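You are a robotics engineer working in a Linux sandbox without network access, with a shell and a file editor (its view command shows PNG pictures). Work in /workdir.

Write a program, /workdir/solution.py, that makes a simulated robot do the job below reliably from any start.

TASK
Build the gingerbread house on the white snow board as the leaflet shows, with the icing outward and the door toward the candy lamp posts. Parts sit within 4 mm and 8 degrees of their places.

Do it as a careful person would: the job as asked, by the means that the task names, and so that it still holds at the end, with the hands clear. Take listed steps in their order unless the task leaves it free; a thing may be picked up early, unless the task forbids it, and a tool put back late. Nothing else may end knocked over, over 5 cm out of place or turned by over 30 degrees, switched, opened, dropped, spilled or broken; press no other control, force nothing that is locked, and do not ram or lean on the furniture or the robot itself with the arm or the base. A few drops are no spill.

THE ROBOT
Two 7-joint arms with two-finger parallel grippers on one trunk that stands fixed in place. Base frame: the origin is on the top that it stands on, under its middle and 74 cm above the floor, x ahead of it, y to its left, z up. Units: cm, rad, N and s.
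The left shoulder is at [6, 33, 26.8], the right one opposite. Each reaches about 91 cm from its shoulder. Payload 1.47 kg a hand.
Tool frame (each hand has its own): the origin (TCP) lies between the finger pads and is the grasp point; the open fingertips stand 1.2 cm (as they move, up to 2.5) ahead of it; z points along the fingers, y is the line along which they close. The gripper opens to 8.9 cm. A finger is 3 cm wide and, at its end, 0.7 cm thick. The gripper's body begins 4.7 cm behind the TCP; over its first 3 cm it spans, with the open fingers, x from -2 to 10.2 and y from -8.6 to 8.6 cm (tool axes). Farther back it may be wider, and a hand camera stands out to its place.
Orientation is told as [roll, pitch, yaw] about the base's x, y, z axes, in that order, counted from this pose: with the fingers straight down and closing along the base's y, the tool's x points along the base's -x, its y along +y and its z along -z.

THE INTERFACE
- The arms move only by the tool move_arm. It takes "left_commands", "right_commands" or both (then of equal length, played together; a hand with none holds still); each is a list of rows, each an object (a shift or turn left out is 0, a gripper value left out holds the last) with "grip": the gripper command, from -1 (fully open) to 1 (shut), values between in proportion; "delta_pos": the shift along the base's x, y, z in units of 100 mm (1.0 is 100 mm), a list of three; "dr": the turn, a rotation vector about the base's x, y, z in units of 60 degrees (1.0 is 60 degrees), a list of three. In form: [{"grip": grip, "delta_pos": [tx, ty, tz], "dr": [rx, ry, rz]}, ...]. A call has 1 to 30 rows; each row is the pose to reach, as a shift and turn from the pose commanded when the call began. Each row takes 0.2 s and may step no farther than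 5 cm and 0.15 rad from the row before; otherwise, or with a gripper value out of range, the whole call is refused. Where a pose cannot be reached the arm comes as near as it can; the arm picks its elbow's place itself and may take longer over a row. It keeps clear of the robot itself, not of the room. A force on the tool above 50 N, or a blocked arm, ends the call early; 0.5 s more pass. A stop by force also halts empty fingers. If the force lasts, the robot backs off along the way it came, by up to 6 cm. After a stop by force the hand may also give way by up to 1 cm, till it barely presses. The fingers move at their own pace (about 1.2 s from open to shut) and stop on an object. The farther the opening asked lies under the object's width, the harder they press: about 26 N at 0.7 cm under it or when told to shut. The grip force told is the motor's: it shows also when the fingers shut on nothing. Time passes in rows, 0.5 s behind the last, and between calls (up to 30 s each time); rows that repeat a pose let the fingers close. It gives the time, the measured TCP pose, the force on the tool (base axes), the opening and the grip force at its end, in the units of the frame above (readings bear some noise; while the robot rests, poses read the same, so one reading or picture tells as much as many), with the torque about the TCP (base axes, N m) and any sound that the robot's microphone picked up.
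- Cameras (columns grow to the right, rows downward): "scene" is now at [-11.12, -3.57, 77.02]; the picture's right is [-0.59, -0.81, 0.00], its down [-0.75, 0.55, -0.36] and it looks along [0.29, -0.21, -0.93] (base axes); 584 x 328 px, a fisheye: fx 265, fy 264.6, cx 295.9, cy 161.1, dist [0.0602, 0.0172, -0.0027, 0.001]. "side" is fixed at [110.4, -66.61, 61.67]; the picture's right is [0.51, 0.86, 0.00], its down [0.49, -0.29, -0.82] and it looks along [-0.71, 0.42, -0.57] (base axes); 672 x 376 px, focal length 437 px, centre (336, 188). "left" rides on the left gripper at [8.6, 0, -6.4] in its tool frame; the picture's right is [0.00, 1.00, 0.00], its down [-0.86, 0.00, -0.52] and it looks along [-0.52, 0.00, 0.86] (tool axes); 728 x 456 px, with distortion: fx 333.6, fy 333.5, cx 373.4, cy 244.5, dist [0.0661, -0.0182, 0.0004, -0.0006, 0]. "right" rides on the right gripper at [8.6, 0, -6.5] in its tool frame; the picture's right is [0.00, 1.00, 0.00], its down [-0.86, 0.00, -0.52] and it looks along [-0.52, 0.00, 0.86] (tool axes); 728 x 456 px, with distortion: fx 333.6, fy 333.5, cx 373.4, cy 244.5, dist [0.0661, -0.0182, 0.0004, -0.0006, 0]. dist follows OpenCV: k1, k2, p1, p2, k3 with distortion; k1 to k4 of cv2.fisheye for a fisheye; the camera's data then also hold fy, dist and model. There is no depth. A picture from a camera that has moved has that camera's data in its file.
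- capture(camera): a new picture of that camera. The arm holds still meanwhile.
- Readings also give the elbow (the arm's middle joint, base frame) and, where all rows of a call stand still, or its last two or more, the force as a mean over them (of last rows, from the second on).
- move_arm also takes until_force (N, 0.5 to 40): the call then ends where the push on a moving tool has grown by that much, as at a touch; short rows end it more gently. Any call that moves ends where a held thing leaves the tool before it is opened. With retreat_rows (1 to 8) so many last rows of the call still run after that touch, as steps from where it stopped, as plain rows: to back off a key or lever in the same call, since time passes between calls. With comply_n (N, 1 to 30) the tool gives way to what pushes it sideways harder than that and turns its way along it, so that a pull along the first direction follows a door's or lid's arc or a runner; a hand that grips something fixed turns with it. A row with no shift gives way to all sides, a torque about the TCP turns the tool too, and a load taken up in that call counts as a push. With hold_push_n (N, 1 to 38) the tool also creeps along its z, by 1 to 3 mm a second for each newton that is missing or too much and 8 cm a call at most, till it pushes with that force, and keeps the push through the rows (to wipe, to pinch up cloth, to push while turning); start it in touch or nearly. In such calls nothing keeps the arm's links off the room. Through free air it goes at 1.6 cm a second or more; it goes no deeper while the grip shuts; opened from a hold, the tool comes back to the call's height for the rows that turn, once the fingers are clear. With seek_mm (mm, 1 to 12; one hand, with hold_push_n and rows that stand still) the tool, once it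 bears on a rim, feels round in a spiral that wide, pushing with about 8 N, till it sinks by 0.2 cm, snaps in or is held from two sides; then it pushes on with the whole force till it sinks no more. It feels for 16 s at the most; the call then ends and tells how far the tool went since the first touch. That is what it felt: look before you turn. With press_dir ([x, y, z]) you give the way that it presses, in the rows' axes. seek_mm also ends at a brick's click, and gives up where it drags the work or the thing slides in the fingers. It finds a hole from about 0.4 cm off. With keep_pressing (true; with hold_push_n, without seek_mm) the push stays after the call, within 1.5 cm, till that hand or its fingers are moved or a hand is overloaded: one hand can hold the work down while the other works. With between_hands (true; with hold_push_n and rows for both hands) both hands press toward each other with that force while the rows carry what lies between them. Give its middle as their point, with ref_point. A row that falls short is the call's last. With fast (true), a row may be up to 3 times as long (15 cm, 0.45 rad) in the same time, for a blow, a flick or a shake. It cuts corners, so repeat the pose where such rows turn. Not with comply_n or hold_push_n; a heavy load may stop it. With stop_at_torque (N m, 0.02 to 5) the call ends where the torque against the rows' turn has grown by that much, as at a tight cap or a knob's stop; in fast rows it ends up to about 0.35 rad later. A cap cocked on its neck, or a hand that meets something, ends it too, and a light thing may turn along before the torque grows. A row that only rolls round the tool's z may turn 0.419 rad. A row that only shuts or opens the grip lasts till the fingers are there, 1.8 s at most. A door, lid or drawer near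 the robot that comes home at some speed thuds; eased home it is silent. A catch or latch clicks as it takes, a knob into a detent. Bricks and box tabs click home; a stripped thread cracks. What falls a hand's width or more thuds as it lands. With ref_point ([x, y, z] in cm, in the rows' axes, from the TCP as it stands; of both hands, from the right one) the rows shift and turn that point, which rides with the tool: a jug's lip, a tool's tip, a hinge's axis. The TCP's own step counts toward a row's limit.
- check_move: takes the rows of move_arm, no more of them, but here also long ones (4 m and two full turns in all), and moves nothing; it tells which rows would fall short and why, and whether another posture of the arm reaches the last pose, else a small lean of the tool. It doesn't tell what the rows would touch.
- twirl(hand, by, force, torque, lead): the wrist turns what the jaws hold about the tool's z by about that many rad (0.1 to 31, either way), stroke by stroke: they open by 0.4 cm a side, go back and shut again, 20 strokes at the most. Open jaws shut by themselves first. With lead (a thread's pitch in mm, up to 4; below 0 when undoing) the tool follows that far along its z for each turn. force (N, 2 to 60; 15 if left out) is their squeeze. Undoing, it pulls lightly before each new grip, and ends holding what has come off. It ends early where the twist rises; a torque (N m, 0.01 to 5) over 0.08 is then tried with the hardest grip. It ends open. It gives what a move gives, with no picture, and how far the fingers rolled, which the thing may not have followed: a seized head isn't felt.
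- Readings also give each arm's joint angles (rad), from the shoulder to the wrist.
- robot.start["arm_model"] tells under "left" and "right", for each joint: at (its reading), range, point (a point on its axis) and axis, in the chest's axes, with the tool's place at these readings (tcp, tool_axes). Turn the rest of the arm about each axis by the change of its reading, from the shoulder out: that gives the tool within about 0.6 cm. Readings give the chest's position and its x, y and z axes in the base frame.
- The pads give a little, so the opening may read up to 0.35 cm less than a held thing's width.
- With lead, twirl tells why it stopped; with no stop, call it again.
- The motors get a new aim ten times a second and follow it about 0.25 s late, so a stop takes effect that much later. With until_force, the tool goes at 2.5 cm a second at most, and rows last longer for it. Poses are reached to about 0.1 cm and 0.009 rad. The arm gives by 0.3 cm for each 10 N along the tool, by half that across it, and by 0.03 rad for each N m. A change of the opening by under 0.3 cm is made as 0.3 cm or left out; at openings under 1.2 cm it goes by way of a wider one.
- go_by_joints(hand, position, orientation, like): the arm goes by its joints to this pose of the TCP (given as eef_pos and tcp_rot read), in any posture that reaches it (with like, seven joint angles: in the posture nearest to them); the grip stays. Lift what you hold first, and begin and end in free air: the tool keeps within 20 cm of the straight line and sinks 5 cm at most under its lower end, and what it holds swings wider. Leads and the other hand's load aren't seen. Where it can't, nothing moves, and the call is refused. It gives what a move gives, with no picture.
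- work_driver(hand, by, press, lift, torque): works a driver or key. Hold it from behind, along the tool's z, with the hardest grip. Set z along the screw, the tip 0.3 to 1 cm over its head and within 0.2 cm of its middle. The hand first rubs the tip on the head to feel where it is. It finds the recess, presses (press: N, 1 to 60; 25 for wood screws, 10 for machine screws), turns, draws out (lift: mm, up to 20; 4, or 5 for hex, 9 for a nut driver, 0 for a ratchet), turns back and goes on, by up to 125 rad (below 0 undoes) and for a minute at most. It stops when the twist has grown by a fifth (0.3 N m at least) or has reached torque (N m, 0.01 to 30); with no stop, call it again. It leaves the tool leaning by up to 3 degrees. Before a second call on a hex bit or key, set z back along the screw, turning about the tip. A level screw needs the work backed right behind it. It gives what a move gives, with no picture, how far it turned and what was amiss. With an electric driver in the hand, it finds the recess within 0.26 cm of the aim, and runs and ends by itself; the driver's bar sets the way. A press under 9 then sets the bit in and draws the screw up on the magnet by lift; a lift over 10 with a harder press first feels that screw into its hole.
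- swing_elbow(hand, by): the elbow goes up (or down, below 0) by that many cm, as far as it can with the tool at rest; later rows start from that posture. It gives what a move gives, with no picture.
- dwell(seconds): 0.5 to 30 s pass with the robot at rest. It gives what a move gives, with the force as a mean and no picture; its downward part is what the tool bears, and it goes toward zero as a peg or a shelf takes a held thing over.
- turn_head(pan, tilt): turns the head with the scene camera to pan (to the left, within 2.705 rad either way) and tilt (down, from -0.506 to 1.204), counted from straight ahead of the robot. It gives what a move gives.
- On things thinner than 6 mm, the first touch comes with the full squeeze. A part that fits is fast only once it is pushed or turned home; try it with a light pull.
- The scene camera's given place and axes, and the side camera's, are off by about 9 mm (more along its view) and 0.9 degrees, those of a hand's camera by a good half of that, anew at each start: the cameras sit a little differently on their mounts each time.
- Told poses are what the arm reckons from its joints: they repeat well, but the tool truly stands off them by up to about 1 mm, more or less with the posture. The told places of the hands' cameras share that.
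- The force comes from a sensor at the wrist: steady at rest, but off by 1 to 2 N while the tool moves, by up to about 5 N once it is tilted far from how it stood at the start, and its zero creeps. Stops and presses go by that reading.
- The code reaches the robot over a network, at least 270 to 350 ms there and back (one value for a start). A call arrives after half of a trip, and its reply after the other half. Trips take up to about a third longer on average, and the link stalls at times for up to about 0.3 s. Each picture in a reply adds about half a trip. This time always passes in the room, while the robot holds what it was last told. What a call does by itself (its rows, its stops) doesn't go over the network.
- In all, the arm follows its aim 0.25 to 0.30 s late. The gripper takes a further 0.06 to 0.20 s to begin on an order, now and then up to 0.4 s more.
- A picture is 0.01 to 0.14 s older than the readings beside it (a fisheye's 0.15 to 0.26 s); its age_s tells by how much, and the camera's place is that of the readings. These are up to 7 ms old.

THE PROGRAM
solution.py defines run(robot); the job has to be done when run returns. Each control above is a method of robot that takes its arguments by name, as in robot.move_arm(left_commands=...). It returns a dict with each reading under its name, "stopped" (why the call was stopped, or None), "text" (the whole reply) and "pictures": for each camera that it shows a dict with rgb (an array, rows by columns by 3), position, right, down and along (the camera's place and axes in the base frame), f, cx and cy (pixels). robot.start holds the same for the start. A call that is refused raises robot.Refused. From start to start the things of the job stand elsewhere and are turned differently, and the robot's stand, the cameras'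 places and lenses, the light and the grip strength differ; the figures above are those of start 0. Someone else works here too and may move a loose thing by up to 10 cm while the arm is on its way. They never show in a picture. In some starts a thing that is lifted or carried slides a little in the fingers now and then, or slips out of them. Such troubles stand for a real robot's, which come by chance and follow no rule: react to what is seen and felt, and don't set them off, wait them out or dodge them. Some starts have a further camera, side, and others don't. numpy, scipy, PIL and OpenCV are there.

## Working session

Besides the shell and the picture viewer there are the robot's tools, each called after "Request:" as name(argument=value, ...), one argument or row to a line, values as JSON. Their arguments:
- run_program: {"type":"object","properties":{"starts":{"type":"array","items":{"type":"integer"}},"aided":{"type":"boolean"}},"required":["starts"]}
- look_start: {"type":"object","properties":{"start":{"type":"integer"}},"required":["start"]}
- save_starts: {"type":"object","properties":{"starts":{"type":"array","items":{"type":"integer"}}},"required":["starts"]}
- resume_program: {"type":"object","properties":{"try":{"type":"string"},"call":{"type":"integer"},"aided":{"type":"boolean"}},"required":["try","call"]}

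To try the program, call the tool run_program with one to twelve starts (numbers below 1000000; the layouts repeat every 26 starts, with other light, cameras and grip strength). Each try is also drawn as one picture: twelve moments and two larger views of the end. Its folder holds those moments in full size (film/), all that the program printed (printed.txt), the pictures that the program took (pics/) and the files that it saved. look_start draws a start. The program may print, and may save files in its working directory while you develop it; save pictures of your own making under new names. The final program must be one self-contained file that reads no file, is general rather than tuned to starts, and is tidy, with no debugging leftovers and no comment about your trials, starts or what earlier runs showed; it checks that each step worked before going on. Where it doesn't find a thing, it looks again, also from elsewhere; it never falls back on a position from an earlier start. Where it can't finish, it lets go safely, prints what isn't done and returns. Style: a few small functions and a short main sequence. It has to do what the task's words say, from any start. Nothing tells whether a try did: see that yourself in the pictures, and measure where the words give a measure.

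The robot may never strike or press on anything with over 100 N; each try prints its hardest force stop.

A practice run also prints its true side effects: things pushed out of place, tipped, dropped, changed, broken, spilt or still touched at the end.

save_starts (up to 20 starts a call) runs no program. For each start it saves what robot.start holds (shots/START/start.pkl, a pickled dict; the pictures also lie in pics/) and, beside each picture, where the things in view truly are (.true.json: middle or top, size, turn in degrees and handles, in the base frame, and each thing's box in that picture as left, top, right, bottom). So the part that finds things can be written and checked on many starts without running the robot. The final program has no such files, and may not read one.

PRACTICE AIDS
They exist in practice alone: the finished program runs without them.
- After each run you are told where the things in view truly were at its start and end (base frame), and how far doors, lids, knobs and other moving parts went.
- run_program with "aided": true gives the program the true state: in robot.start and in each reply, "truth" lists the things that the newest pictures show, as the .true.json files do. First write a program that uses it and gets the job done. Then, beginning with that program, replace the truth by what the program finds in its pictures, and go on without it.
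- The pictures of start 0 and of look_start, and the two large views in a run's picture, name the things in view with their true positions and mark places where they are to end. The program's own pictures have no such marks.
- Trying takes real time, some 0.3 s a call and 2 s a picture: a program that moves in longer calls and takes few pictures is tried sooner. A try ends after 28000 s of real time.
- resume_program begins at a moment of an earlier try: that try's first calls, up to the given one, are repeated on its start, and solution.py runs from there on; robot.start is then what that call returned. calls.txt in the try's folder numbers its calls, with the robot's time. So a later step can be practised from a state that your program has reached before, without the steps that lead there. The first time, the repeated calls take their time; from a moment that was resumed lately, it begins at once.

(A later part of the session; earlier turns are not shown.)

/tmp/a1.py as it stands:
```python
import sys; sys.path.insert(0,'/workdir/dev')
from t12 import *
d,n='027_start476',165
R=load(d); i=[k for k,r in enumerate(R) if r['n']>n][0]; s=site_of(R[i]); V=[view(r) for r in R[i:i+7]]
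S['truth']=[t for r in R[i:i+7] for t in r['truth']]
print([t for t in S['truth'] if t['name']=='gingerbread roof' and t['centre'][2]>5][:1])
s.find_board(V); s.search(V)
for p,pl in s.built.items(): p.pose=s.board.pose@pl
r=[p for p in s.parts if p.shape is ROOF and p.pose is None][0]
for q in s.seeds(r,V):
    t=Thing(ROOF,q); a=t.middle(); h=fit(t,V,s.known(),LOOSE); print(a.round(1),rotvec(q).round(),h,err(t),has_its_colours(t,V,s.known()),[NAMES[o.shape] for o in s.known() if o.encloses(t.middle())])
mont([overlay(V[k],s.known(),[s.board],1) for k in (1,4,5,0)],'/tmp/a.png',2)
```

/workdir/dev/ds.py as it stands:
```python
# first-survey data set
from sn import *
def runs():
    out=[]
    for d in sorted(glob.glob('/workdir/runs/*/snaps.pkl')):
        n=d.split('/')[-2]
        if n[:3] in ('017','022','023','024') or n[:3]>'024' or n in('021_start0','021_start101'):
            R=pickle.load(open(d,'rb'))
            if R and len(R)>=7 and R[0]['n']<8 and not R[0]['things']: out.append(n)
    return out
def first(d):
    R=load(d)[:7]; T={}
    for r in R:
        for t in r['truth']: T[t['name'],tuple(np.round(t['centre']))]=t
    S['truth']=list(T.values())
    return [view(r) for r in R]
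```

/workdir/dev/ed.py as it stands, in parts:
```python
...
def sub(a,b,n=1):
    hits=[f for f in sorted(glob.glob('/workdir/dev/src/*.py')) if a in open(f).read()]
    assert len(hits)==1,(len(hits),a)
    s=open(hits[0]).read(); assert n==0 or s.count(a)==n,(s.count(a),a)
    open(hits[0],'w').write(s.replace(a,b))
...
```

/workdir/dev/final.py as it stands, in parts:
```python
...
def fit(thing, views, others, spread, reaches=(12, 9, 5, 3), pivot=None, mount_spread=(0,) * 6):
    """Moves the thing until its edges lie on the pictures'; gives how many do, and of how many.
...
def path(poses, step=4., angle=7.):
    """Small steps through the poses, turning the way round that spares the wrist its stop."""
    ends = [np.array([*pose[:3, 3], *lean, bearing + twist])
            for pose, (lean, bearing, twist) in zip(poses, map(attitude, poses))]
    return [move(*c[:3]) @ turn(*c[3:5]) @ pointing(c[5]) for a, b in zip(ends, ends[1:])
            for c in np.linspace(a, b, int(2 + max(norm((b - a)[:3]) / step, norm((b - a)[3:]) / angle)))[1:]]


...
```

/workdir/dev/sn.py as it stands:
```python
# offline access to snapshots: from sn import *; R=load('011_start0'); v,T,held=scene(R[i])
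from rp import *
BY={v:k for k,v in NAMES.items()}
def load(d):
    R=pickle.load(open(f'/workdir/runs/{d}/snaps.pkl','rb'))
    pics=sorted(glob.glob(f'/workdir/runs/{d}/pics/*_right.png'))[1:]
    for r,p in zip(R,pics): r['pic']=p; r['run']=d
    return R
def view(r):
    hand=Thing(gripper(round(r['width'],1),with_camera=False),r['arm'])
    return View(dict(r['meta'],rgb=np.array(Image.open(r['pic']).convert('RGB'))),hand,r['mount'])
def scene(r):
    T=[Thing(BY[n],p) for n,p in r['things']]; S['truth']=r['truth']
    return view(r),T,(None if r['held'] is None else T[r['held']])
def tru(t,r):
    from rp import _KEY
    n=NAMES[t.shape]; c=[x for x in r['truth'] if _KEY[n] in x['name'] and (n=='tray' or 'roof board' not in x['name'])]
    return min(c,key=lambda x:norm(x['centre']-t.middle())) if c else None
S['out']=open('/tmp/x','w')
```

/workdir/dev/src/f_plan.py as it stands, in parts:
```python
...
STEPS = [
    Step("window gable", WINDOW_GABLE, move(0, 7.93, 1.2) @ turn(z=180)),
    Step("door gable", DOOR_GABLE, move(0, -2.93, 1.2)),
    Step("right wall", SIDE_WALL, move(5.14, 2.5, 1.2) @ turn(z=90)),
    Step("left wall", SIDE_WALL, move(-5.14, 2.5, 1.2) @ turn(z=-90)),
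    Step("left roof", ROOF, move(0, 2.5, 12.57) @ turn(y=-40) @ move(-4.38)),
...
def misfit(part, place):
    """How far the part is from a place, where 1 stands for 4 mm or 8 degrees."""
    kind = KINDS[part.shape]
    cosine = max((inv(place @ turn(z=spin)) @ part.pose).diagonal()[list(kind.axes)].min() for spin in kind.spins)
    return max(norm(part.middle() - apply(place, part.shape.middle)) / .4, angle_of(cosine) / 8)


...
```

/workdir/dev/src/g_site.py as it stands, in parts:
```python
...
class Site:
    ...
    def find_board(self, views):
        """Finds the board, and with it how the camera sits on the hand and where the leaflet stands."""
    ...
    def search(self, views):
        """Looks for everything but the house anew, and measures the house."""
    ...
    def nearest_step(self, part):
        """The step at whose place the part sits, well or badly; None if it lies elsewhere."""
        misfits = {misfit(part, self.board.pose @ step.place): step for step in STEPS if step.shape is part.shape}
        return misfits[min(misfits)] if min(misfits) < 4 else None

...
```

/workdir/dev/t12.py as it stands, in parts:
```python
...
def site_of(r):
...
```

```bash
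cd /workdir/dev; cat src/g_site.py src/h_build.py
```

```text
# ---------------------------------------------------------------- keeping track of the things

SURVEY = [  # the point looked at, the camera's distance, yaw and pitch
    ((70, -13, 0), 40, 70, -10), ((50, -19, 0), 30, 100, -10), ((24, -18, 0), 36, 130, 0),
    ((18, -21, 0), 36, 200, -15), ((50, -19, 0), 30, 190, -15), ((42, -21, 0), 32, 260, -10),
    ((70, -15, 0), 38, 290, -15)]
FINDING_ORDER = [SIDE_WALL, SIDE_WALL, DOOR_GABLE, WINDOW_GABLE, FIR, ROOF, ROOF, STICK, LAMP, LAMP]
IN_HAND, AT_REST, STEADY = (.15, .1, .25, 1, 2.5, 1, .02), (.3, .3, .03, 0, 0, 3), (.15, .15, 0, 0, 0, .5)
JOLTS = [np.eye(4), move(z=1.2), move(z=.5) @ turn(y=5), move(z=.5) @ turn(y=-5)]  # how a part may fail to sit
SLIDES = [move(.6), move(-.6), move(y=.7), move(y=-.7)]  # and a roof besides


def viewpoint(point, distance, yaw, pitch):
    """The tool pose from which the hand camera looks at the point."""
    return move(*point) @ pointing(yaw, pitch) @ move(.52 * distance - 8.6, 0, 6.5 - .854 * distance)


def settle(part):
    """Rolls a round part's pose to a set way up, and tilts a lamp's to the way it must stand or lie."""
    x, y, z = part.pose[2, :3]
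    if part.shape is STICK:
        part.pose = part.pose @ turn(y=np.degrees(np.arctan2(x, z)))
    elif part.shape is LAMP:
        excess = sum(angle_of(z) - rest for rest in (0, LYING) if abs(angle_of(z) - rest) < 7)
        part.pose = part.pose @ turn(z=np.degrees(np.arctan2(y, x))) @ move(z=4) @ turn(y=excess) @ move(z=-4)


class Site:
    """Where the things are, as far as the pictures have shown; built tells which part was put at which place."""

    def __init__(self):
        self.board, self.rack, self.tray = Thing(BOARD), Thing(RACK), Thing(TRAY)
        self.parts = [Thing(shape) for shape in FINDING_ORDER]
        self.fixtures, self.mount = [Thing(FIXTURES, np.eye(4))], np.eye(4)
        self.built, self.held = {}, None

    def known(self, but=None):
        return [t for t in (self.board, self.rack, self.tray, *self.parts) if t.pose is not None and t is not but]

    def obstacles(self, but=None):
        return self.fixtures + self.known(but)

    def track(self, thing, views, spread=None, seeds=(), **options):
        """Refits a thing where it was or at the seeds, unless it is hidden; forgets it where the pictures deny it."""
        before, others, spread = thing.pose, self.known(thing), spread or self.spread(thing)
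        hits, expected = fit(thing, views, others, spread, **options)
        if expected < 20:
            thing.pose = before
        elif hits < .8 * expected and seeds:
            best_fit(thing, seeds, views, others, spread, .6 * self.least(thing), .55, 3, **options)
        elif hits < .6 * self.least(thing) * expected or not has_its_colours(thing, views, others):
            thing.pose = None
        return thing.pose is not None

    def measure_house(self, views):
        """Refits the built parts, which may have shifted or may hang askew; False if one of them is gone."""
        for part, place in self.built.items():
            part.pose = self.board.pose @ place
        for part in [part for part in self.built if not (part.shape is SIDE_WALL and self.is_covered(part))]:
            if part.shape is STICK and abs(offset := stripes_offset(part, views, self.known(part))) > .5:
                part.pose = part.pose @ move(y=offset)
            middle, jolts = move(*part.shape.middle), JOLTS + SLIDES * (part.shape is ROOF)
            self.track(part, views, seeds=[part.pose @ middle @ jolt @ inv(middle) for jolt in jolts])
        return all(part.pose is not None for part in self.built)

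    def spread(self, thing):
        return LEVEL if thing not in self.parts else LOOSE if thing.shape in (ROOF, STICK, LAMP) else UPRIGHT

    def least(self, thing):
        return KINDS[thing.shape].least if thing in self.parts else .4 if thing is self.board else .2

    def seeds(self, part, views):
        seeds = [self.board.pose @ step.place for step in STEPS if step.shape is part.shape]
        if part.shape in (ROOF, STICK, LAMP):
            seeds += loose_seeds(part.shape, views, self.known())
        elif self.rack.pose is not None:
            seeds += [self.rack.pose @ move(0, y, 1) @ turn(z=flip) for y in RACK_SLOTS for flip in (0, 180)]
        return seeds

    def find_board(self, views):
        """Finds the board, and with it how the camera sits on the hand and where the leaflet stands."""
        seeds = [*flat_seeds(BOARD, views)] + [self.board.pose] * (self.board.pose is not None)
        if not best_fit(self.board, seeds, views, self.known(self.board), LEVEL, reaches=(20, 12)):
            return False
        if not self.track(self.board, views, reaches=(16, 10, 6, 3, 3), mount_spread=(1,) * 6):
            return False
        self.mount = inv(views[0].told) @ views[0].pose
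        for outline in patches(views, WHITE, .6) if len(self.fixtures) == 1 else ():
            away = outline.mean(0) - self.board.pose[:2, 3]
            if norm(away) > 18 and norm(outline.mean(0) - SHOULDER[:2]) > 25:
                corners = [(*corner + z * .5 * unit(away), z) for corner in outline for z in (0, 27)]
                self.fixtures.append(Thing(Shape((ANY, np.array(corners))), np.eye(4)))
        return True

    def search(self, views):
        """Looks for everything but the house anew, and measures the house."""
        for part in self.parts:
            part.pose = self.board.pose @ self.built[part] if part in self.built else None
        for stand in self.rack, self.tray:
            if stand.pose is None or not self.track(stand, views):
                best_fit(stand, [*flat_seeds(stand.shape, views)], views, self.known(), LEVEL, .15)
        self.find_missing(views)
        if not self.measure_house(views):
            self.find_missing(views)

    def find_missing(self, views):
        """Finds the missing parts; one that sits about at its place counts as built."""
        found = [part for part in self.parts if part.pose is None and best_fit(
            part, self.seeds(part, views), views, self.known(), self.spread(part), self.least(part))]
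        for shapes in (WINDOW_GABLE, DOOR_GABLE), (SIDE_WALL,):
            self.sort_by_icing([part for part in found if part.shape in shapes], views)
        for part in found:
            self.built.pop(part, None)
            if part.pose is not None and self.nearest_step(part):
                self.built[part] = inv(self.board.pose) @ part.pose

    def sort_by_icing(self, walls, views):
        """Swaps and turns walls of the same outline so that their icing agrees best with the pictures."""
        def votes(poses):
            stand_ins = [Thing(wall.shape, pose) for wall, pose in zip(walls, poses)]
            things = stand_ins + [thing for thing in self.known() if thing not in walls]
            return sum(icing_votes(wall, views, [t for t in things if t is not wall]) for wall in stand_ins)

        choices = [poses for order in itertools.permutations(wall.pose for wall in walls)
                   for poses in itertools.product(*[(pose, pose @ turn(z=180)) for pose in order])]
        for wall, pose in zip(walls, max(choices, key=votes)):
            wall.pose = pose
        for wall in walls:
            self.track(wall, views)

    def misfit(self, step):
        """How far the step's place is from being filled."""
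        return min((misfit(part, self.board.pose @ step.place) for part in self.parts
                    if part.shape is step.shape and part.pose is not None and self.board.pose is not None),
                   default=np.inf)

    def nearest_step(self, part):
        """The step at whose place the part sits, well or badly; None if it lies elsewhere."""
        misfits = {misfit(part, self.board.pose @ step.place): step for step in STEPS if step.shape is part.shape}
        return misfits[min(misfits)] if min(misfits) < 4 else None

    def is_covered(self, part):
        return any(other.shape in (ROOF, STICK) and other.middle()[2] > part.middle()[2] + 1 and other.gap(part) < 1.5
                   for other in self.known(part))

    def spare_parts(self, step):
        """The parts that may go to the step's place, the nearest first."""
        parts = [part for part in self.parts if part.shape is step.shape and part.pose is not None
                 and (self.nearest_step(part) or step) is step and not self.is_covered(part)]
        return sorted(parts, key=lambda part: norm(part.middle() - (self.board.pose @ step.place)[:3, 3]))


# ---------------------------------------------------------------- building

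class Builder:
    """Looks, picks and puts. Of the held part, grip is the tool's pose in its frame and origin its former pose."""

    def __init__(self, robot):
        self.robot, self.arm, self.site = robot, Arm(robot), Site()
        self.kind = self.grip = self.origin = None

    def look(self):
        if self.site.held:
            self.site.held.pose = self.arm.pose @ inv(self.grip)
        hand = Thing(gripper(round(self.arm.width, 1), with_camera=False), self.arm.pose)
        return View(self.robot.capture(camera="right")["pictures"]["right"], hand, self.site.mount)

    def room(self, pose):
        """The least gap that the hand and its load would have at this pose."""
        moving = [Thing(gripper(round(self.arm.width, 1)), pose)]
        if self.site.held:
            moving += [Thing(self.site.held.shape, up(pose, -sag) @ inv(self.grip)) for sag in (0, 2.5)]
        return min(a.gap(b) for a in moving for b in self.site.obstacles(self.site.held))

    def travel(self, goal):
        """Goes up, across at the lowest level that is clear, and down to the goal."""
        for level in np.arange(min(self.arm.aim[2, 3], goal[2, 3]), 42, 2):
            across = [reachable(up(pose, max(0, level - pose[2, 3]))) for pose in (self.arm.aim, goal)]
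            if all(self.room(pose) > 2 for pose in across + path(across, 2.5, 12)):
                break
        self.arm.glide(across[0], *across, across[1], goal, step=3. if self.site.held else 4.)

    def go_home(self):
        self.travel(HOME)
        if abs(self.arm.joints[2]) > .3:
            self.arm.unwind()

    def look_from(self, *place):
        pose = reachable(viewpoint(*place))
        while self.room(pose) < 2 and pose[2, 3] < 40:
            pose = reachable(up(pose, 2))
        self.travel(pose)
        return self.look()

    def survey(self, rounds=1):
        """Looks over the whole table so many times, from other sides, and more often while something is missing."""
        views = []
        self.arm.open_to(8.9)
        for done, shift in enumerate((0, 30, -35), 1):
            views += [self.look_from(point, distance, np.clip(yaw + shift, 60, 300), pitch)
                      for point, distance, yaw, pitch in SURVEY]
            if done >= min(rounds, 3) and self.site.find_board(views):
                self.site.search(views)
                if all(part.pose is not None for part in self.site.parts):
                    break
        self.go_home()

    def inspect(self):
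        """Measures the board and the house from three sides."""
        self.arm.open_to(8.9)
        views = [self.look_from(apply(self.site.board.pose, (0, 0, 5)), 26, yaw, 0) for yaw in (240, 150, 65)]
        if not (self.site.track(self.site.board, views) and self.site.measure_house(views)):
            raise Setback("a part isn't where it was put")
        self.go_home()

    def holds(self):
        return abs(self.arm.width - self.kind.thickness) < .4 and self.arm.squeeze > .7

    def pick(self, part, kind, grip):
        """Takes the part with this grip and lifts it clear."""
        self.kind, planned, views = kind, part.pose, []
        self.travel(standoff(part.pose @ grip, 5))
        for back, step in (3, .5), (0, .2):
            views.append(self.look())
            for seen in views[-1:], views:
                part.pose = planned
                if not self.site.track(part, seen, AT_REST, pivot=move(*part.middle())) or misfit(part, planned) > 3:
                    raise Setback("a part has moved")
            if self.arm.feel(part.pose @ grip @ move(z=-back), step) > .4:
                self.withdraw()
                raise Setback("the fingers met something")
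        for _ in range(4):
            self.arm.open_to(kind.squeeze)
            if self.holds() and self.arm.squeeze > 1.8:
                break
            self.arm.open_to(kind.thickness + .6)
        else:
            self.let_go()
            raise Setback("the fingers missed the part")
        self.site.built.pop(part, None)
        self.site.held, self.grip, self.origin = part, inv(part.pose) @ self.arm.pose, part.pose
        self.arm.glide(up(self.arm.aim, 3), step=.5)

    def regard(self):
        """Checks the load, and measures it and the board under it."""
        view = self.look()
        if not self.holds():
            raise Setback("the part has slipped out")
        if not self.site.track(self.site.board, [view], STEADY):
            raise Setback("the board has moved")
        if self.site.held.shape is ROOF:
            self.measure_load(view)

    def measure_load(self, view):
        """Measures how a roof, which the camera sees well, sits in the fingers."""
        roof, tool = self.site.held, self.arm.pose
        squeezed = tool @ np.diag([1, self.arm.width / self.kind.thickness, 1, 1]) @ inv(tool)
        seeds = [squeezed @ up(tool @ turn(y=tilt), -slid) @ inv(self.grip) for tilt in (0, -8, 8) for slid in (0, .6)]
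        roof.pose = seeds[0]
        if self.site.track(roof, [view], IN_HAND, seeds, pivot=tool):
            self.grip = move(*ROOF.middle) @ inv(move(*roof.middle()) @ turn(*rotvec(roof.pose))) @ tool
        roof.pose = tool @ inv(self.grip)

    def over(self, place, height):
        """The tool's pose that holds its load this high over a place on the board."""
        return up(self.site.board.pose, height) @ place @ self.grip

    def gauge(self, place):
        """Stands the load beside its groove, which squares it and tells how far it has slid in the fingers."""
        self.arm.feel(self.over(place, self.kind.stand - .4), force=4 if self.kind is KINDS[LAMP] else self.kind.push)
        self.grip = up(self.grip, (self.arm.pose - self.over(place, self.kind.stand))[2, 3])
        self.arm.glide(self.over(place, self.kind.low), step=.4)

    def hook_in(self, place):
        """Sets one corner of a gable into the groove, slides it to the groove's end and lowers the other."""
        def tipped(along, height):
            return self.over(place @ move(along - 5.48) @ turn(y=-6) @ move(5.48), height)

        self.arm.feel(tipped(.6, 1.7), .3)
        self.arm.feel(tipped(.6, .5), force=8)
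        self.arm.feel(tipped(-.4, .5), step=.08)
        corner = self.arm.aim @ inv(self.grip) @ move(-5.48)
        self.arm.feel(corner @ turn(y=6) @ inv(corner) @ self.arm.aim, force=10)

    def lower_into(self, place):
        """Lowers the load to its place; False if it stops short of it."""
        if self.kind is GABLE_KIND:
            self.hook_in(place)
        else:
            self.arm.feel(self.over(place, self.kind.low - .1))
        seat = self.over(place, self.kind.rest)[2, 3]
        self.arm.feel(up(self.arm.aim, seat - .25 - self.arm.aim[2, 3]), force=self.kind.push)
        return self.arm.pose[2, 3] < seat + .45

    def put(self, place, entry):
        """Brings the load to its place on the board, and tries again a little aside while it doesn't go in."""
        part, kind = self.site.held, self.kind
        self.travel(reachable(self.over(place @ entry, kind.high)))
        for shift in (0, 0), (0, 0), (.28, 0), (-.28, 0), (0, .2), (0, -.2), (.55, 0), (-.55, 0):
            self.regard()
            self.arm.feel(self.over(place @ entry, kind.low), .4)
            if kind.stand:
                self.gauge(place @ entry)
            self.arm.feel(self.over(place, kind.low), .3)
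            self.regard()
            if self.lower_into(place @ aside(self.grip, *shift)):
                self.site.built[part], part.pose = place, self.site.board.pose @ place
                self.let_go()
                return
            self.arm.glide(up(self.arm.aim, kind.low), step=.5)
            self.arm.feel(self.over(place @ entry, (self.arm.aim - self.over(place, 0))[2, 3]), .3)
            self.arm.glide(reachable(up(self.arm.aim, 2)), step=1.)
        raise Setback("the part doesn't go into its place")

    def set_down(self, pose):
        """Sets the load down at this pose, away from the house."""
        part = self.site.held
        self.travel(reachable(up(pose, 4) @ self.grip))
        self.arm.feel(up(pose, -.3) @ self.grip)
        part.pose = self.arm.pose @ inv(self.grip)
        self.let_go()

    def let_go(self):
        self.arm.open_to(self.kind.opening)
        self.site.held = None
        self.withdraw()

    def withdraw(self):
        self.arm.glide(standoff(self.arm.aim), reachable(standoff(self.arm.aim, 5)), step=1.)

    def empty_hand(self):
        """Sets a held part down where it was taken, or forgets it if it has slipped out."""
        if self.site.held and self.holds():
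            self.set_down(self.origin)
        elif self.site.held:
            self.site.held.pose, self.site.held = None, None

    def build_in(self, part, place):
        """Brings the part to this place on the board and measures the result; False if it can't be reached."""
        kind = KINDS[part.shape]
        self.arm.open_to(kind.opening)
        if choice := plan(self.arm, part, kind, self.site.board.pose @ place, self.site.obstacles(part)):
            grip, spin, entry = choice
            self.pick(part, kind, grip)
            self.put(place @ spin, entry)
            self.inspect()
        return bool(choice)

    def stand_up(self, lamp):
        """Brings a fallen lamp to the tray and finds it anew; False if it can't be reached."""
        self.arm.open_to(FALLEN.opening)
        for spot in SPOTS if self.site.tray.pose is not None else ():
            if choice := plan(self.arm, lamp, FALLEN, self.site.tray.pose @ spot, self.site.obstacles(lamp)):
                self.pick(lamp, FALLEN, choice[0])
                self.set_down(self.site.tray.pose @ spot)
                self.survey()
                return True
        return False

    def work_on(self, step):
        for part in self.site.spare_parts(step):
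            settle(part)
            fallen = part.shape is LAMP and part.pose[2, 2] < .8
            if self.stand_up(part) if fallen else self.build_in(part, step.place):
                return
        raise Setback("no part for it is within reach")

    def finish(self):
        """Empties the hand and takes it clear of the house."""
        for _ in range(3):
            with contextlib.suppress(Setback, self.robot.Refused):
                self.empty_hand()
                self.go_home()
                return


def next_step(site, tries):
    """The first step that isn't done; a part that is nearly right is only set again while it is free and fresh."""
    for step, later in zip(STEPS, STEPS[1:] + STEPS[-1:]):
        fresh = tries[step.name] < 3 and (later is step or not tries[later.name])
        if site.misfit(step) > (.8 if fresh else 1.1) and (site.misfit(step) > 3 or site.spare_parts(step)):
            return step
    return None


def run(robot):
    builder, tries, unsure = Builder(robot), Counter(), True
    builder.arm.get_ready()
    while (step := next_step(builder.site, tries)) and tries[step.name] < 8:
        try:
            if unsure:
                builder.empty_hand()
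                builder.survey(tries[step.name])
                unsure = False
            else:
                tries[step.name] += 1
                builder.work_on(step)
        except (Setback, robot.Refused) as setback:
            print(f"{step.name}: {setback}")
            tries[step.name] += unsure
            unsure = True
    builder.finish()
    undone = [step.name for step in STEPS if builder.site.misfit(step) > 1]
    print("Not done: " + ", ".join(undone) if undone else "The house is built.")
```

```bash
cd /workdir/dev; cat t12.py; cat build.sh; cat drops.py; cat wrap.py; time python3 /tmp/a1.py
```

```text
# replays the recorded inspections
from sn import *
import builtins; print=builtins.print
def site_of(r):
    T=scene(r)[1]; s=Site(); s.mount=r['mount']; free=list(s.parts)
    for t in T:
        m=[x for x in (s.board,s.rack,s.tray) if x.shape is t.shape] or [x for x in free if x.shape is t.shape]
        m[0].pose=t.pose
        if m[0] in free: free.remove(m[0])
    for st in STEPS:
        for p in s.parts:
            if p.shape is st.shape and p.pose is not None and misfit(p,s.board.pose@st.place)<3 and p not in s.built:
                s.built[p]=min((st.place@turn(z=k) for k in KINDS[p.shape].spins),key=lambda q:norm(rotvec(inv(s.board.pose@q)@p.pose))); break
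    return s
if __name__=='__main__':
  E={}
  for d in sorted(os.path.basename(x) for x in glob.glob('/workdir/runs/'+sys.argv[2]+'_start*'))[int(sys.argv[1])::2]:
    R=load(d); I=[i for i in range(len(R)-2) if all('inspect' in R[i+k]['caller'] for k in range(3))]
    for i in I:
        s=site_of(R[i]); V=[view(r) for r in R[i:i+3]]; B=dict(s.built)
        if abs(V[0].told[:3,3]-viewpoint(apply(s.board.pose,(0,0,5)),26,240,0)[:3,3]).max()>15: continue
        ok=s.track(s.board,V) and s.measure_house(V)
        if not ok: print(d,R[i]['n'],'LOST',[NAMES[p.shape] for p in B if p.pose is None]); continue
        for p,pl in B.items():
            c=tru(p,R[i+2]); m=misfit(p,s.board.pose@pl)
            if c is None or m==0: continue
            e=norm(p.middle()-c['centre']); E.setdefault(NAMES[p.shape],[]).append((m,e))
            if m>.7 or e>.33: print(d,R[i]['n'],NAMES[p.shape],f'misfit {m:.2f} err {e:.2f} true {norm(c["centre"]-apply(s.board.pose@pl,p.shape.middle)):.2f}')
  for k,v in E.items(): print(k,len(v),np.percentile(v,(50,95,100),axis=0).T.ravel())
#!/bin/bash
cd /workdir; cat dev/src/*.py > dev/final.py
if [ "$1" = final ]; then cp dev/final.py solution.py; else cat dev/final.py dev/wrap.py > solution.py; fi
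python3 -c "exec(open('/workdir/solution.py').read())" && wc -l solution.py

# test only: lets parts fall on the way
_D={'todo':[ROOF,STICK,LAMP],'rng':None}
_follow=Arm.follow
def _dropping(s,poses,**k):
    b=_S['b']; h=b.site.held
    if _D['rng'] is None: _D['rng']=np.random.default_rng(int(abs(b.robot.start['right_eef_pos'][0])*1000)); _D['skip']=_D['rng'].integers(2)
    if h and h.shape in _D['todo'] and not k and len(poses)>9 and b.kind is not FALLEN:
        if h.shape is ROOF and _D['skip']: _D['skip']=0; return _follow(s,poses,**k)
        _D['todo'].remove(h.shape); n=int(len(poses)*_D['rng'].uniform(.25,1)); _follow(s,poses[:n])
        _log('PRINT TESTDROP',_NAMES[h.shape],_f(s.pose[:3,3],0)); s.open_to(b.kind.thickness+.7); s.open_to(b.kind.squeeze); s.stopped='test drop'; return False
    return _follow(s,poses,**k)
Arm.follow=_dropping


# ================================================================ development wrapper (not part of the final file)
import sys as _sys, pickle as _pickle, time as _time, traceback as _tb
_NAMES={WINDOW_GABLE:'window',DOOR_GABLE:'door',SIDE_WALL:'side',FIR:'fir',ROOF:'roof',STICK:'stick',LAMP:'lamp',BOARD:'board',RACK:'rack',TRAY:'tray'}
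_KEY={'window':'window gable','door':'door gable','side':'side wall','fir':'fir','roof':'gingerbread roof','stick':'ridge stick','lamp':'lamp post','board':'snow','rack':'gingerbread rack','tray':'roof board'}
_S={'calls':[],'truth':[],'depth':0,'b':None,'t':0}
def _f(a,n=2): return '('+' '.join(f'{v:.{n}f}' for v in np.ravel(a))+')'
def _log(*a): _S['out'].write(f"[{len(_S['calls'])} {_S['t']:.0f}s] "+' '.join(map(str,a))+'\n'); _S['out'].flush()
def _err(t):
    if t.pose is None: return 'None'
    n=_NAMES[t.shape]; c=[x for x in _S['truth'] if _KEY[n] in x['name'] and (n=='tray' or 'roof board' not in x['name'])]
    tilt=np.degrees(np.arccos(np.clip(t.pose[2,2],-1,1))); s=f"at{_f(t.middle(),1)} tilt {tilt:.0f}"
    if c:
        x=min(c,key=lambda x:norm(x['centre']-t.middle())); s+=f" ERR{_f(t.middle()-x['centre'],1)} ttilt {x['tilt']}"
    return s
class _Proxy:
    def __init__(s,r): s._r=r; s.start=r.start; s.Refused=r.Refused
    def __getattr__(s,name):
        def call(**k):
            try: r=getattr(s._r,name)(**k)
            except s.Refused as e:
                _S['calls'].append((name,k,str(e))); _log('REFUSED',name,e); raise
            d=dict(r); d['pictures']={c:{a:b for a,b in p.items() if a!='rgb'} for c,p in r.get('pictures',{}).items()}
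            _S['calls'].append((name,k,d)); _S['t']=r.get('t',_S['t'])
            if name=='capture': _S['truth']=r.get('truth',[])
            if name=='check_move' and 'short' in r['text']: _log('check:',r['text'][:260].replace('\n',' '))
            if r.get('stopped'): _log('stop:',r['stopped'][:90],'F',r.get('right_contact_force'))
            return r
        return call
def _hook(owner,name,after):
    f=getattr(owner,name) if not isinstance(owner,dict) else owner[name]
    def g(*a,**k):
        r=f(*a,**k); after(r,*a,**k); return r
    if isinstance(owner,dict): owner[name]=g
    else: setattr(owner,name,g)
def _fit(r,t,views,*a,**k): _S['fit']=r; _S.setdefault('fits',[]).append(r)
_hook(globals(),'fit',_fit)
def _bf(r,t,*a,**k):
    _log('  best',_NAMES[t.shape],sorted(_S['fits'],key=lambda r:r[1]/4-r[0])[:3],_err(t)); _S['fits']=[]
_hook(globals(),'best_fit',_bf)
def _tr(r,s,t,*a,**k):
    _log('  track',_NAMES[t.shape],_S['fit'],_err(t)); _S['fits']=[]
_hook(Site,'track',_tr)
def _pl(r,arm,part,kind,place,others):
    if r is None: _log('PLAN none',_NAMES[part.shape],_err(part)); return
    g=r[0]; a=attitude(part.pose@g); b=attitude(place@r[1]@g)
    _log('PLAN',('fallen' if kind is FALLEN else _NAMES[part.shape]),'drawback',[d for x,d in kind.grips if x is g],'tcp',_f(g[:3,3],1),'z',_f(g[:3,2]),'pick lean/twist',_f(a[0],0),round(a[2]),'put',_f(b[0],0),round(b[2]),'cpu',round(_time.process_time()))
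_hook(globals(),'plan',_pl)
_hook(Arm,'feel',lambda r,s,*a,**k:_log('  feel left',round(r,2),'z',round(s.pose[2,3],2)) if r>.13 else None)
_hook(Arm,'open_to',lambda r,s,w:_log('  grip',w,s.width,s.squeeze) if w<2 else None)
_hook(Arm,'follow',lambda r,s,p,**k:_log('  follow failed',_f((s.pose-p[-1])[:3,3]),s.joints) if not r and not k else None)
_hook(Builder,'regard',lambda r,s:_log('  load',_err(s.site.held),'grip',_f(s.grip[:3,3]),_f(s.grip[:3,2],2),'w',s.arm.width,s.arm.squeeze))
_hook(Builder,'measure_load',lambda r,s,v:_log('  measured',_err(s.site.held),'grip',_f(s.grip[:3,3]),_f(s.grip[:3,2],2)))
_hook(Builder,'gauge',lambda r,s,*a:_log('  gauged grip',_f(s.grip[:3,3])))
_hook(Builder,'lower_into',lambda r,s,p:_log('LOWER',r,_f(apply(inv(s.site.board.pose@p)@s.arm.pose@inv(s.grip),(0,0,0)))))
def _snap(r,b):
    K=b.site.known()
    _S.setdefault('snaps',[]).append(dict(n=len(_S['calls']),t=_S['t'],arm=b.arm.pose,width=b.arm.width,mount=b.site.mount,held=(K.index(b.site.held) if b.site.held else None),
      grip=b.grip,things=[(_NAMES[t.shape],t.pose) for t in K],truth=_S['truth'],meta=_S['calls'][-1][2]['pictures']['right'],caller=_sys._getframe(2).f_code.co_name+'/'+_sys._getframe(3).f_code.co_name))
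_hook(Builder,'look',_snap)
_hook(Builder,'inspect',lambda r,s:_log('INSPECT',[round(float(s.site.misfit(x)),2) for x in STEPS if s.site.misfit(x)<9]))
_hook(Builder,'__init__',lambda r,s,*a:_S.update(b=s))
_run=run
def run(robot):
    _S['out']=open(globals().get('_OUT','out.txt'),'w'); globals()['print']=lambda *a:(_log('PRINT',*a),_sys.stdout.write(' '.join(map(str,a))+'\n'))
    try: _run(_Proxy(robot))
    except Exception:
        _log(_tb.format_exc()); _sys.stdout.write(_tb.format_exc()[-400:])
    if '_OUT' not in globals():
        st=dict(robot.start); st['pictures']={}
        _pickle.dump((st,_S['calls']),open('calls.pkl','wb')); _pickle.dump(_S.get('snaps'),open('snaps.pkl','wb'))

[{'name': 'gingerbread roof', 'centre': [44.8, -14.4, 10.7], 'size': [8.3, 13.6, 2.5], 'yaw': 166.0, 'tilt': 40, 'foot_top_z': [7.0, 14.3]}]
[ 44.4 -15.7  10.7] [ -5. -40. -13.] (197, 775) at(44.6 -15.0 10.7) tilt 40 ERR(-0.2 -0.6 -0.0) ttilt 40 True []
[ 52.5 -17.6  10.7] [  5.  40. -13.] (91, 661) at(52.3 -17.4 11.0) tilt 36 ERR(7.5 -3.0 0.3) ttilt 40 True []
[ 44.7 -14.4  10.6] [-17.  15. 170.] (182, 688) at(44.9 -14.4 10.7) tilt 25 ERR(0.1 0.0 -0.0) ttilt 40 True []
[ 44.7 -14.3  10.6] [  0.   0. 168.] (116, 676) at(44.9 -14.4 10.6) tilt 9 ERR(0.1 0.0 -0.1) ttilt 40 True []
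[37.8  6.3  6.6] [ 0.  0. 96.] (8, 242) at(37.8 6.3 6.6) tilt 1 ERR(-7.0 20.7 -4.1) ttilt 40 True []
[37.8  6.   6.7] [  -3.  -60. -164.] (38, 219) at(37.9 6.3 6.6) tilt 37 ERR(-6.9 20.7 -4.1) ttilt 40 True []
[37.8  4.9  7.2] [ -14.  -52. -142.] (29, 229) at(37.7 5.0 6.9) tilt 40 ERR(-7.1 19.4 -3.8) ttilt 40 True []
[37.8  5.2  7.1] [ 0.  0. 48.] (4, 237) at(37.8 5.3 7.1) tilt 3 ERR(-7.0 19.7 -3.6) ttilt 40 False []
[33.3 12.   1.4] [ 0.  0. 36.] (5, 206) at(33.3 12.2 1.5) tilt 3 ERR(-11.5 26.6 -9.2) ttilt 40 True []
[35.5 10.3  1.4] [  0.   0. 156.] (26, 352) at(36.0 10.2 1.2) tilt 3 ERR(-8.8 24.6 -9.5) ttilt 40 False []
[37.   8.6  1.4] [  0.   0. 108.] (14, 379) at(36.6 8.3 1.3) tilt 2 ERR(-8.2 22.7 -9.4) ttilt 40 False []
[39.7 12.5  1.4] [  0.   0. 108.] (15, 296) at(39.8 12.8 1.5) tilt 4 ERR(-5.0 27.2 -9.2) ttilt 40 False []
[38.2 14.8  1.4] [ 0.  0. 12.] (13, 313) at(38.5 14.9 1.4) tilt 4 ERR(-6.3 29.3 -9.3) ttilt 40 True []
[59.1  8.6  1.4] [ 0.  0. 12.] (9, 259) at(59.1 8.6 1.4) tilt 1 ERR(14.3 23.0 -9.3) ttilt 40 False []
[56.   8.7  1.4] [ 0.  0. 12.] (1, 253) at(56.0 8.7 1.4) tilt 1 ERR(11.2 23.1 -9.3) ttilt 40 False []
[32.3 11.2  1.4] [  0.   0. 108.] (10, 255) at(32.4 11.3 1.5) tilt 5 ERR(-12.4 25.7 -9.2) ttilt 40 True []
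real	0m11.769s
user	0m13.424s
sys	0m0.052s
```

```bash
cd /workdir/dev; cat ed.py; python3 - <<'E'
from ed import *
sub('''        hits, expected = fit(thing, views, others, spread, **options)
        if (hits >= least * (expected + 10)''','''        hits, expected = fit(thing, views, others, spread, **options)
        if .6 * least * expected < hits < least * (expected + 10):
            hits, expected = fit(thing, views, others, spread, **options)
        if (hits >= least * (expected + 10)''')
E
./build.sh; cat > /tmp/a1.py <<'E'
import sys; sys.path.insert(0,'/workdir/dev')
from t12 import *
d,n='027_start476',165
R=load(d); i=[k for k,r in enumerate(R) if r['n']>n][0]; s=site_of(R[i]); V=[view(r) for r in R[i:i+7]]
S['truth']=[t for r in R[i:i+7] for t in r['truth']]
s.find_board(V); s.search(V)
for p in s.parts: print(NAMES[p.shape],err(p), p in s.built, s.nearest_step(p).name if p.pose is not None and s.nearest_step(p) else None)
print([round(s.misfit(st),1) for st in STEPS])
E
time python3 /tmp/a1.py; cat t7.py
```

```text
import glob
def sub(a,b,n=1):
    hits=[f for f in sorted(glob.glob('/workdir/dev/src/*.py')) if a in open(f).read()]
    assert len(hits)==1,(len(hits),a)
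    s=open(hits[0]).read(); assert n==0 or s.count(a)==n,(s.count(a),a)
    open(hits[0],'w').write(s.replace(a,b))
def between(a,z,b):
    hits=[f for f in sorted(glob.glob('/workdir/dev/src/*.py')) if a in open(f).read()]
    assert len(hits)==1,(len(hits),a)
    s=open(hits[0]).read(); i=s.index(a); j=s.index(z,i+1) if z else len(s)
    open(hits[0],'w').write(s[:i]+b+s[j:])
1200 solution.py
side at(53.5 -17.8 4.4) tilt 1 ERR(0.0 0.1 -0.0) ttilt 0 True right wall
side at(43.4 -15.5 4.3) tilt 0 ERR(0.0 -0.0 -0.1) ttilt 0 True left wall
door at(47.2 -22.0 6.7) tilt 0 ERR(-0.0 -0.0 0.0) ttilt 0 True door gable
window at(49.7 -11.3 6.7) tilt 1 ERR(-0.1 0.0 0.0) ttilt 1 True window gable
fir at(23.5 -29.3 4.4) tilt 0 ERR(0.0 -0.1 0.0) ttilt 0 False None
roof at(44.8 -14.4 10.7) tilt 40 ERR(-0.0 0.0 -0.0) ttilt 40 True left roof
roof at(75.2 -21.5 2.2) tilt 0 ERR(0.0 0.1 -0.1) ttilt 0 False None
stick at(75.4 -30.5 2.4) tilt 24 ERR(-0.0 0.1 0.1) ttilt 90 False None
lamp at(29.5 -26.4 3.8) tilt 0 ERR(0.0 -0.1 0.0) ttilt 0 False None
lamp at(17.6 -31.4 3.8) tilt 2 ERR(-0.0 -0.1 -0.0) ttilt 0 False None
[np.float64(0.3), np.float64(0.1), np.float64(0.2), np.float64(0.0), np.float64(3.5), np.float64(20.9), np.float64(80.3), np.float64(48.4), np.float64(34.7), np.float64(76.3)]
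from ds import *
import time
os.makedirs('/tmp/sites',exist_ok=True)
for d in runs()[int(sys.argv[1])::2]:
    V=first(d); s=Site(); t0=time.time(); s.find_board(V); s.search(V); out=[]
    for t in (s.board,s.rack,s.tray,*s.parts):
        if t.pose is None: out.append(NAMES[t.shape]+':None'); continue
        h,e=fit(Thing(t.shape,t.pose),V,s.known(t),s.spread(t),(3,))
        c=tru(t,dict(truth=S['truth'])); dd=norm((t.middle()-c['centre'])[:2]) if c else 0
        x=''
        if t.shape in (SIDE_WALL,DOOR_GABLE,WINDOW_GABLE):
            O=s.known(t); alt=[Thing(t.shape,t.pose@turn(z=180))]+[Thing(sh,t.pose) for sh in (DOOR_GABLE,WINDOW_GABLE) if t.shape is not SIDE_WALL and sh is not t.shape]
            x=f"[{icing_votes(t,V,O)}/{'/'.join(str(icing_votes(a,V,O)) for a in alt)}]"+(' FLIP' if t.pose[0,0]<0 else '')
        out.append(f'{NAMES[t.shape][:2]} {100*h//e}'+x+(f' !{dd:.1f}' if dd>.25 else ''))
    pickle.dump((s.mount,[t.pose for t in (s.board,s.rack,s.tray,*s.parts)],S['truth'],[np.array(f.shape.edges[:,0]) for f in s.fixtures[1:]]),open(f'/tmp/sites/{d}.pkl','wb'))
    sys.stdout.write(f"{d[9:]} "+' '.join(out)+f' {time.time()-t0:.0f}s\n')
real	0m9.032s
user	0m10.531s
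sys	0m0.064s
```

```bash
cd /workdir/dev; ./build.sh; cat drops.py >> ../solution.py
```

```text
1200 solution.py
```

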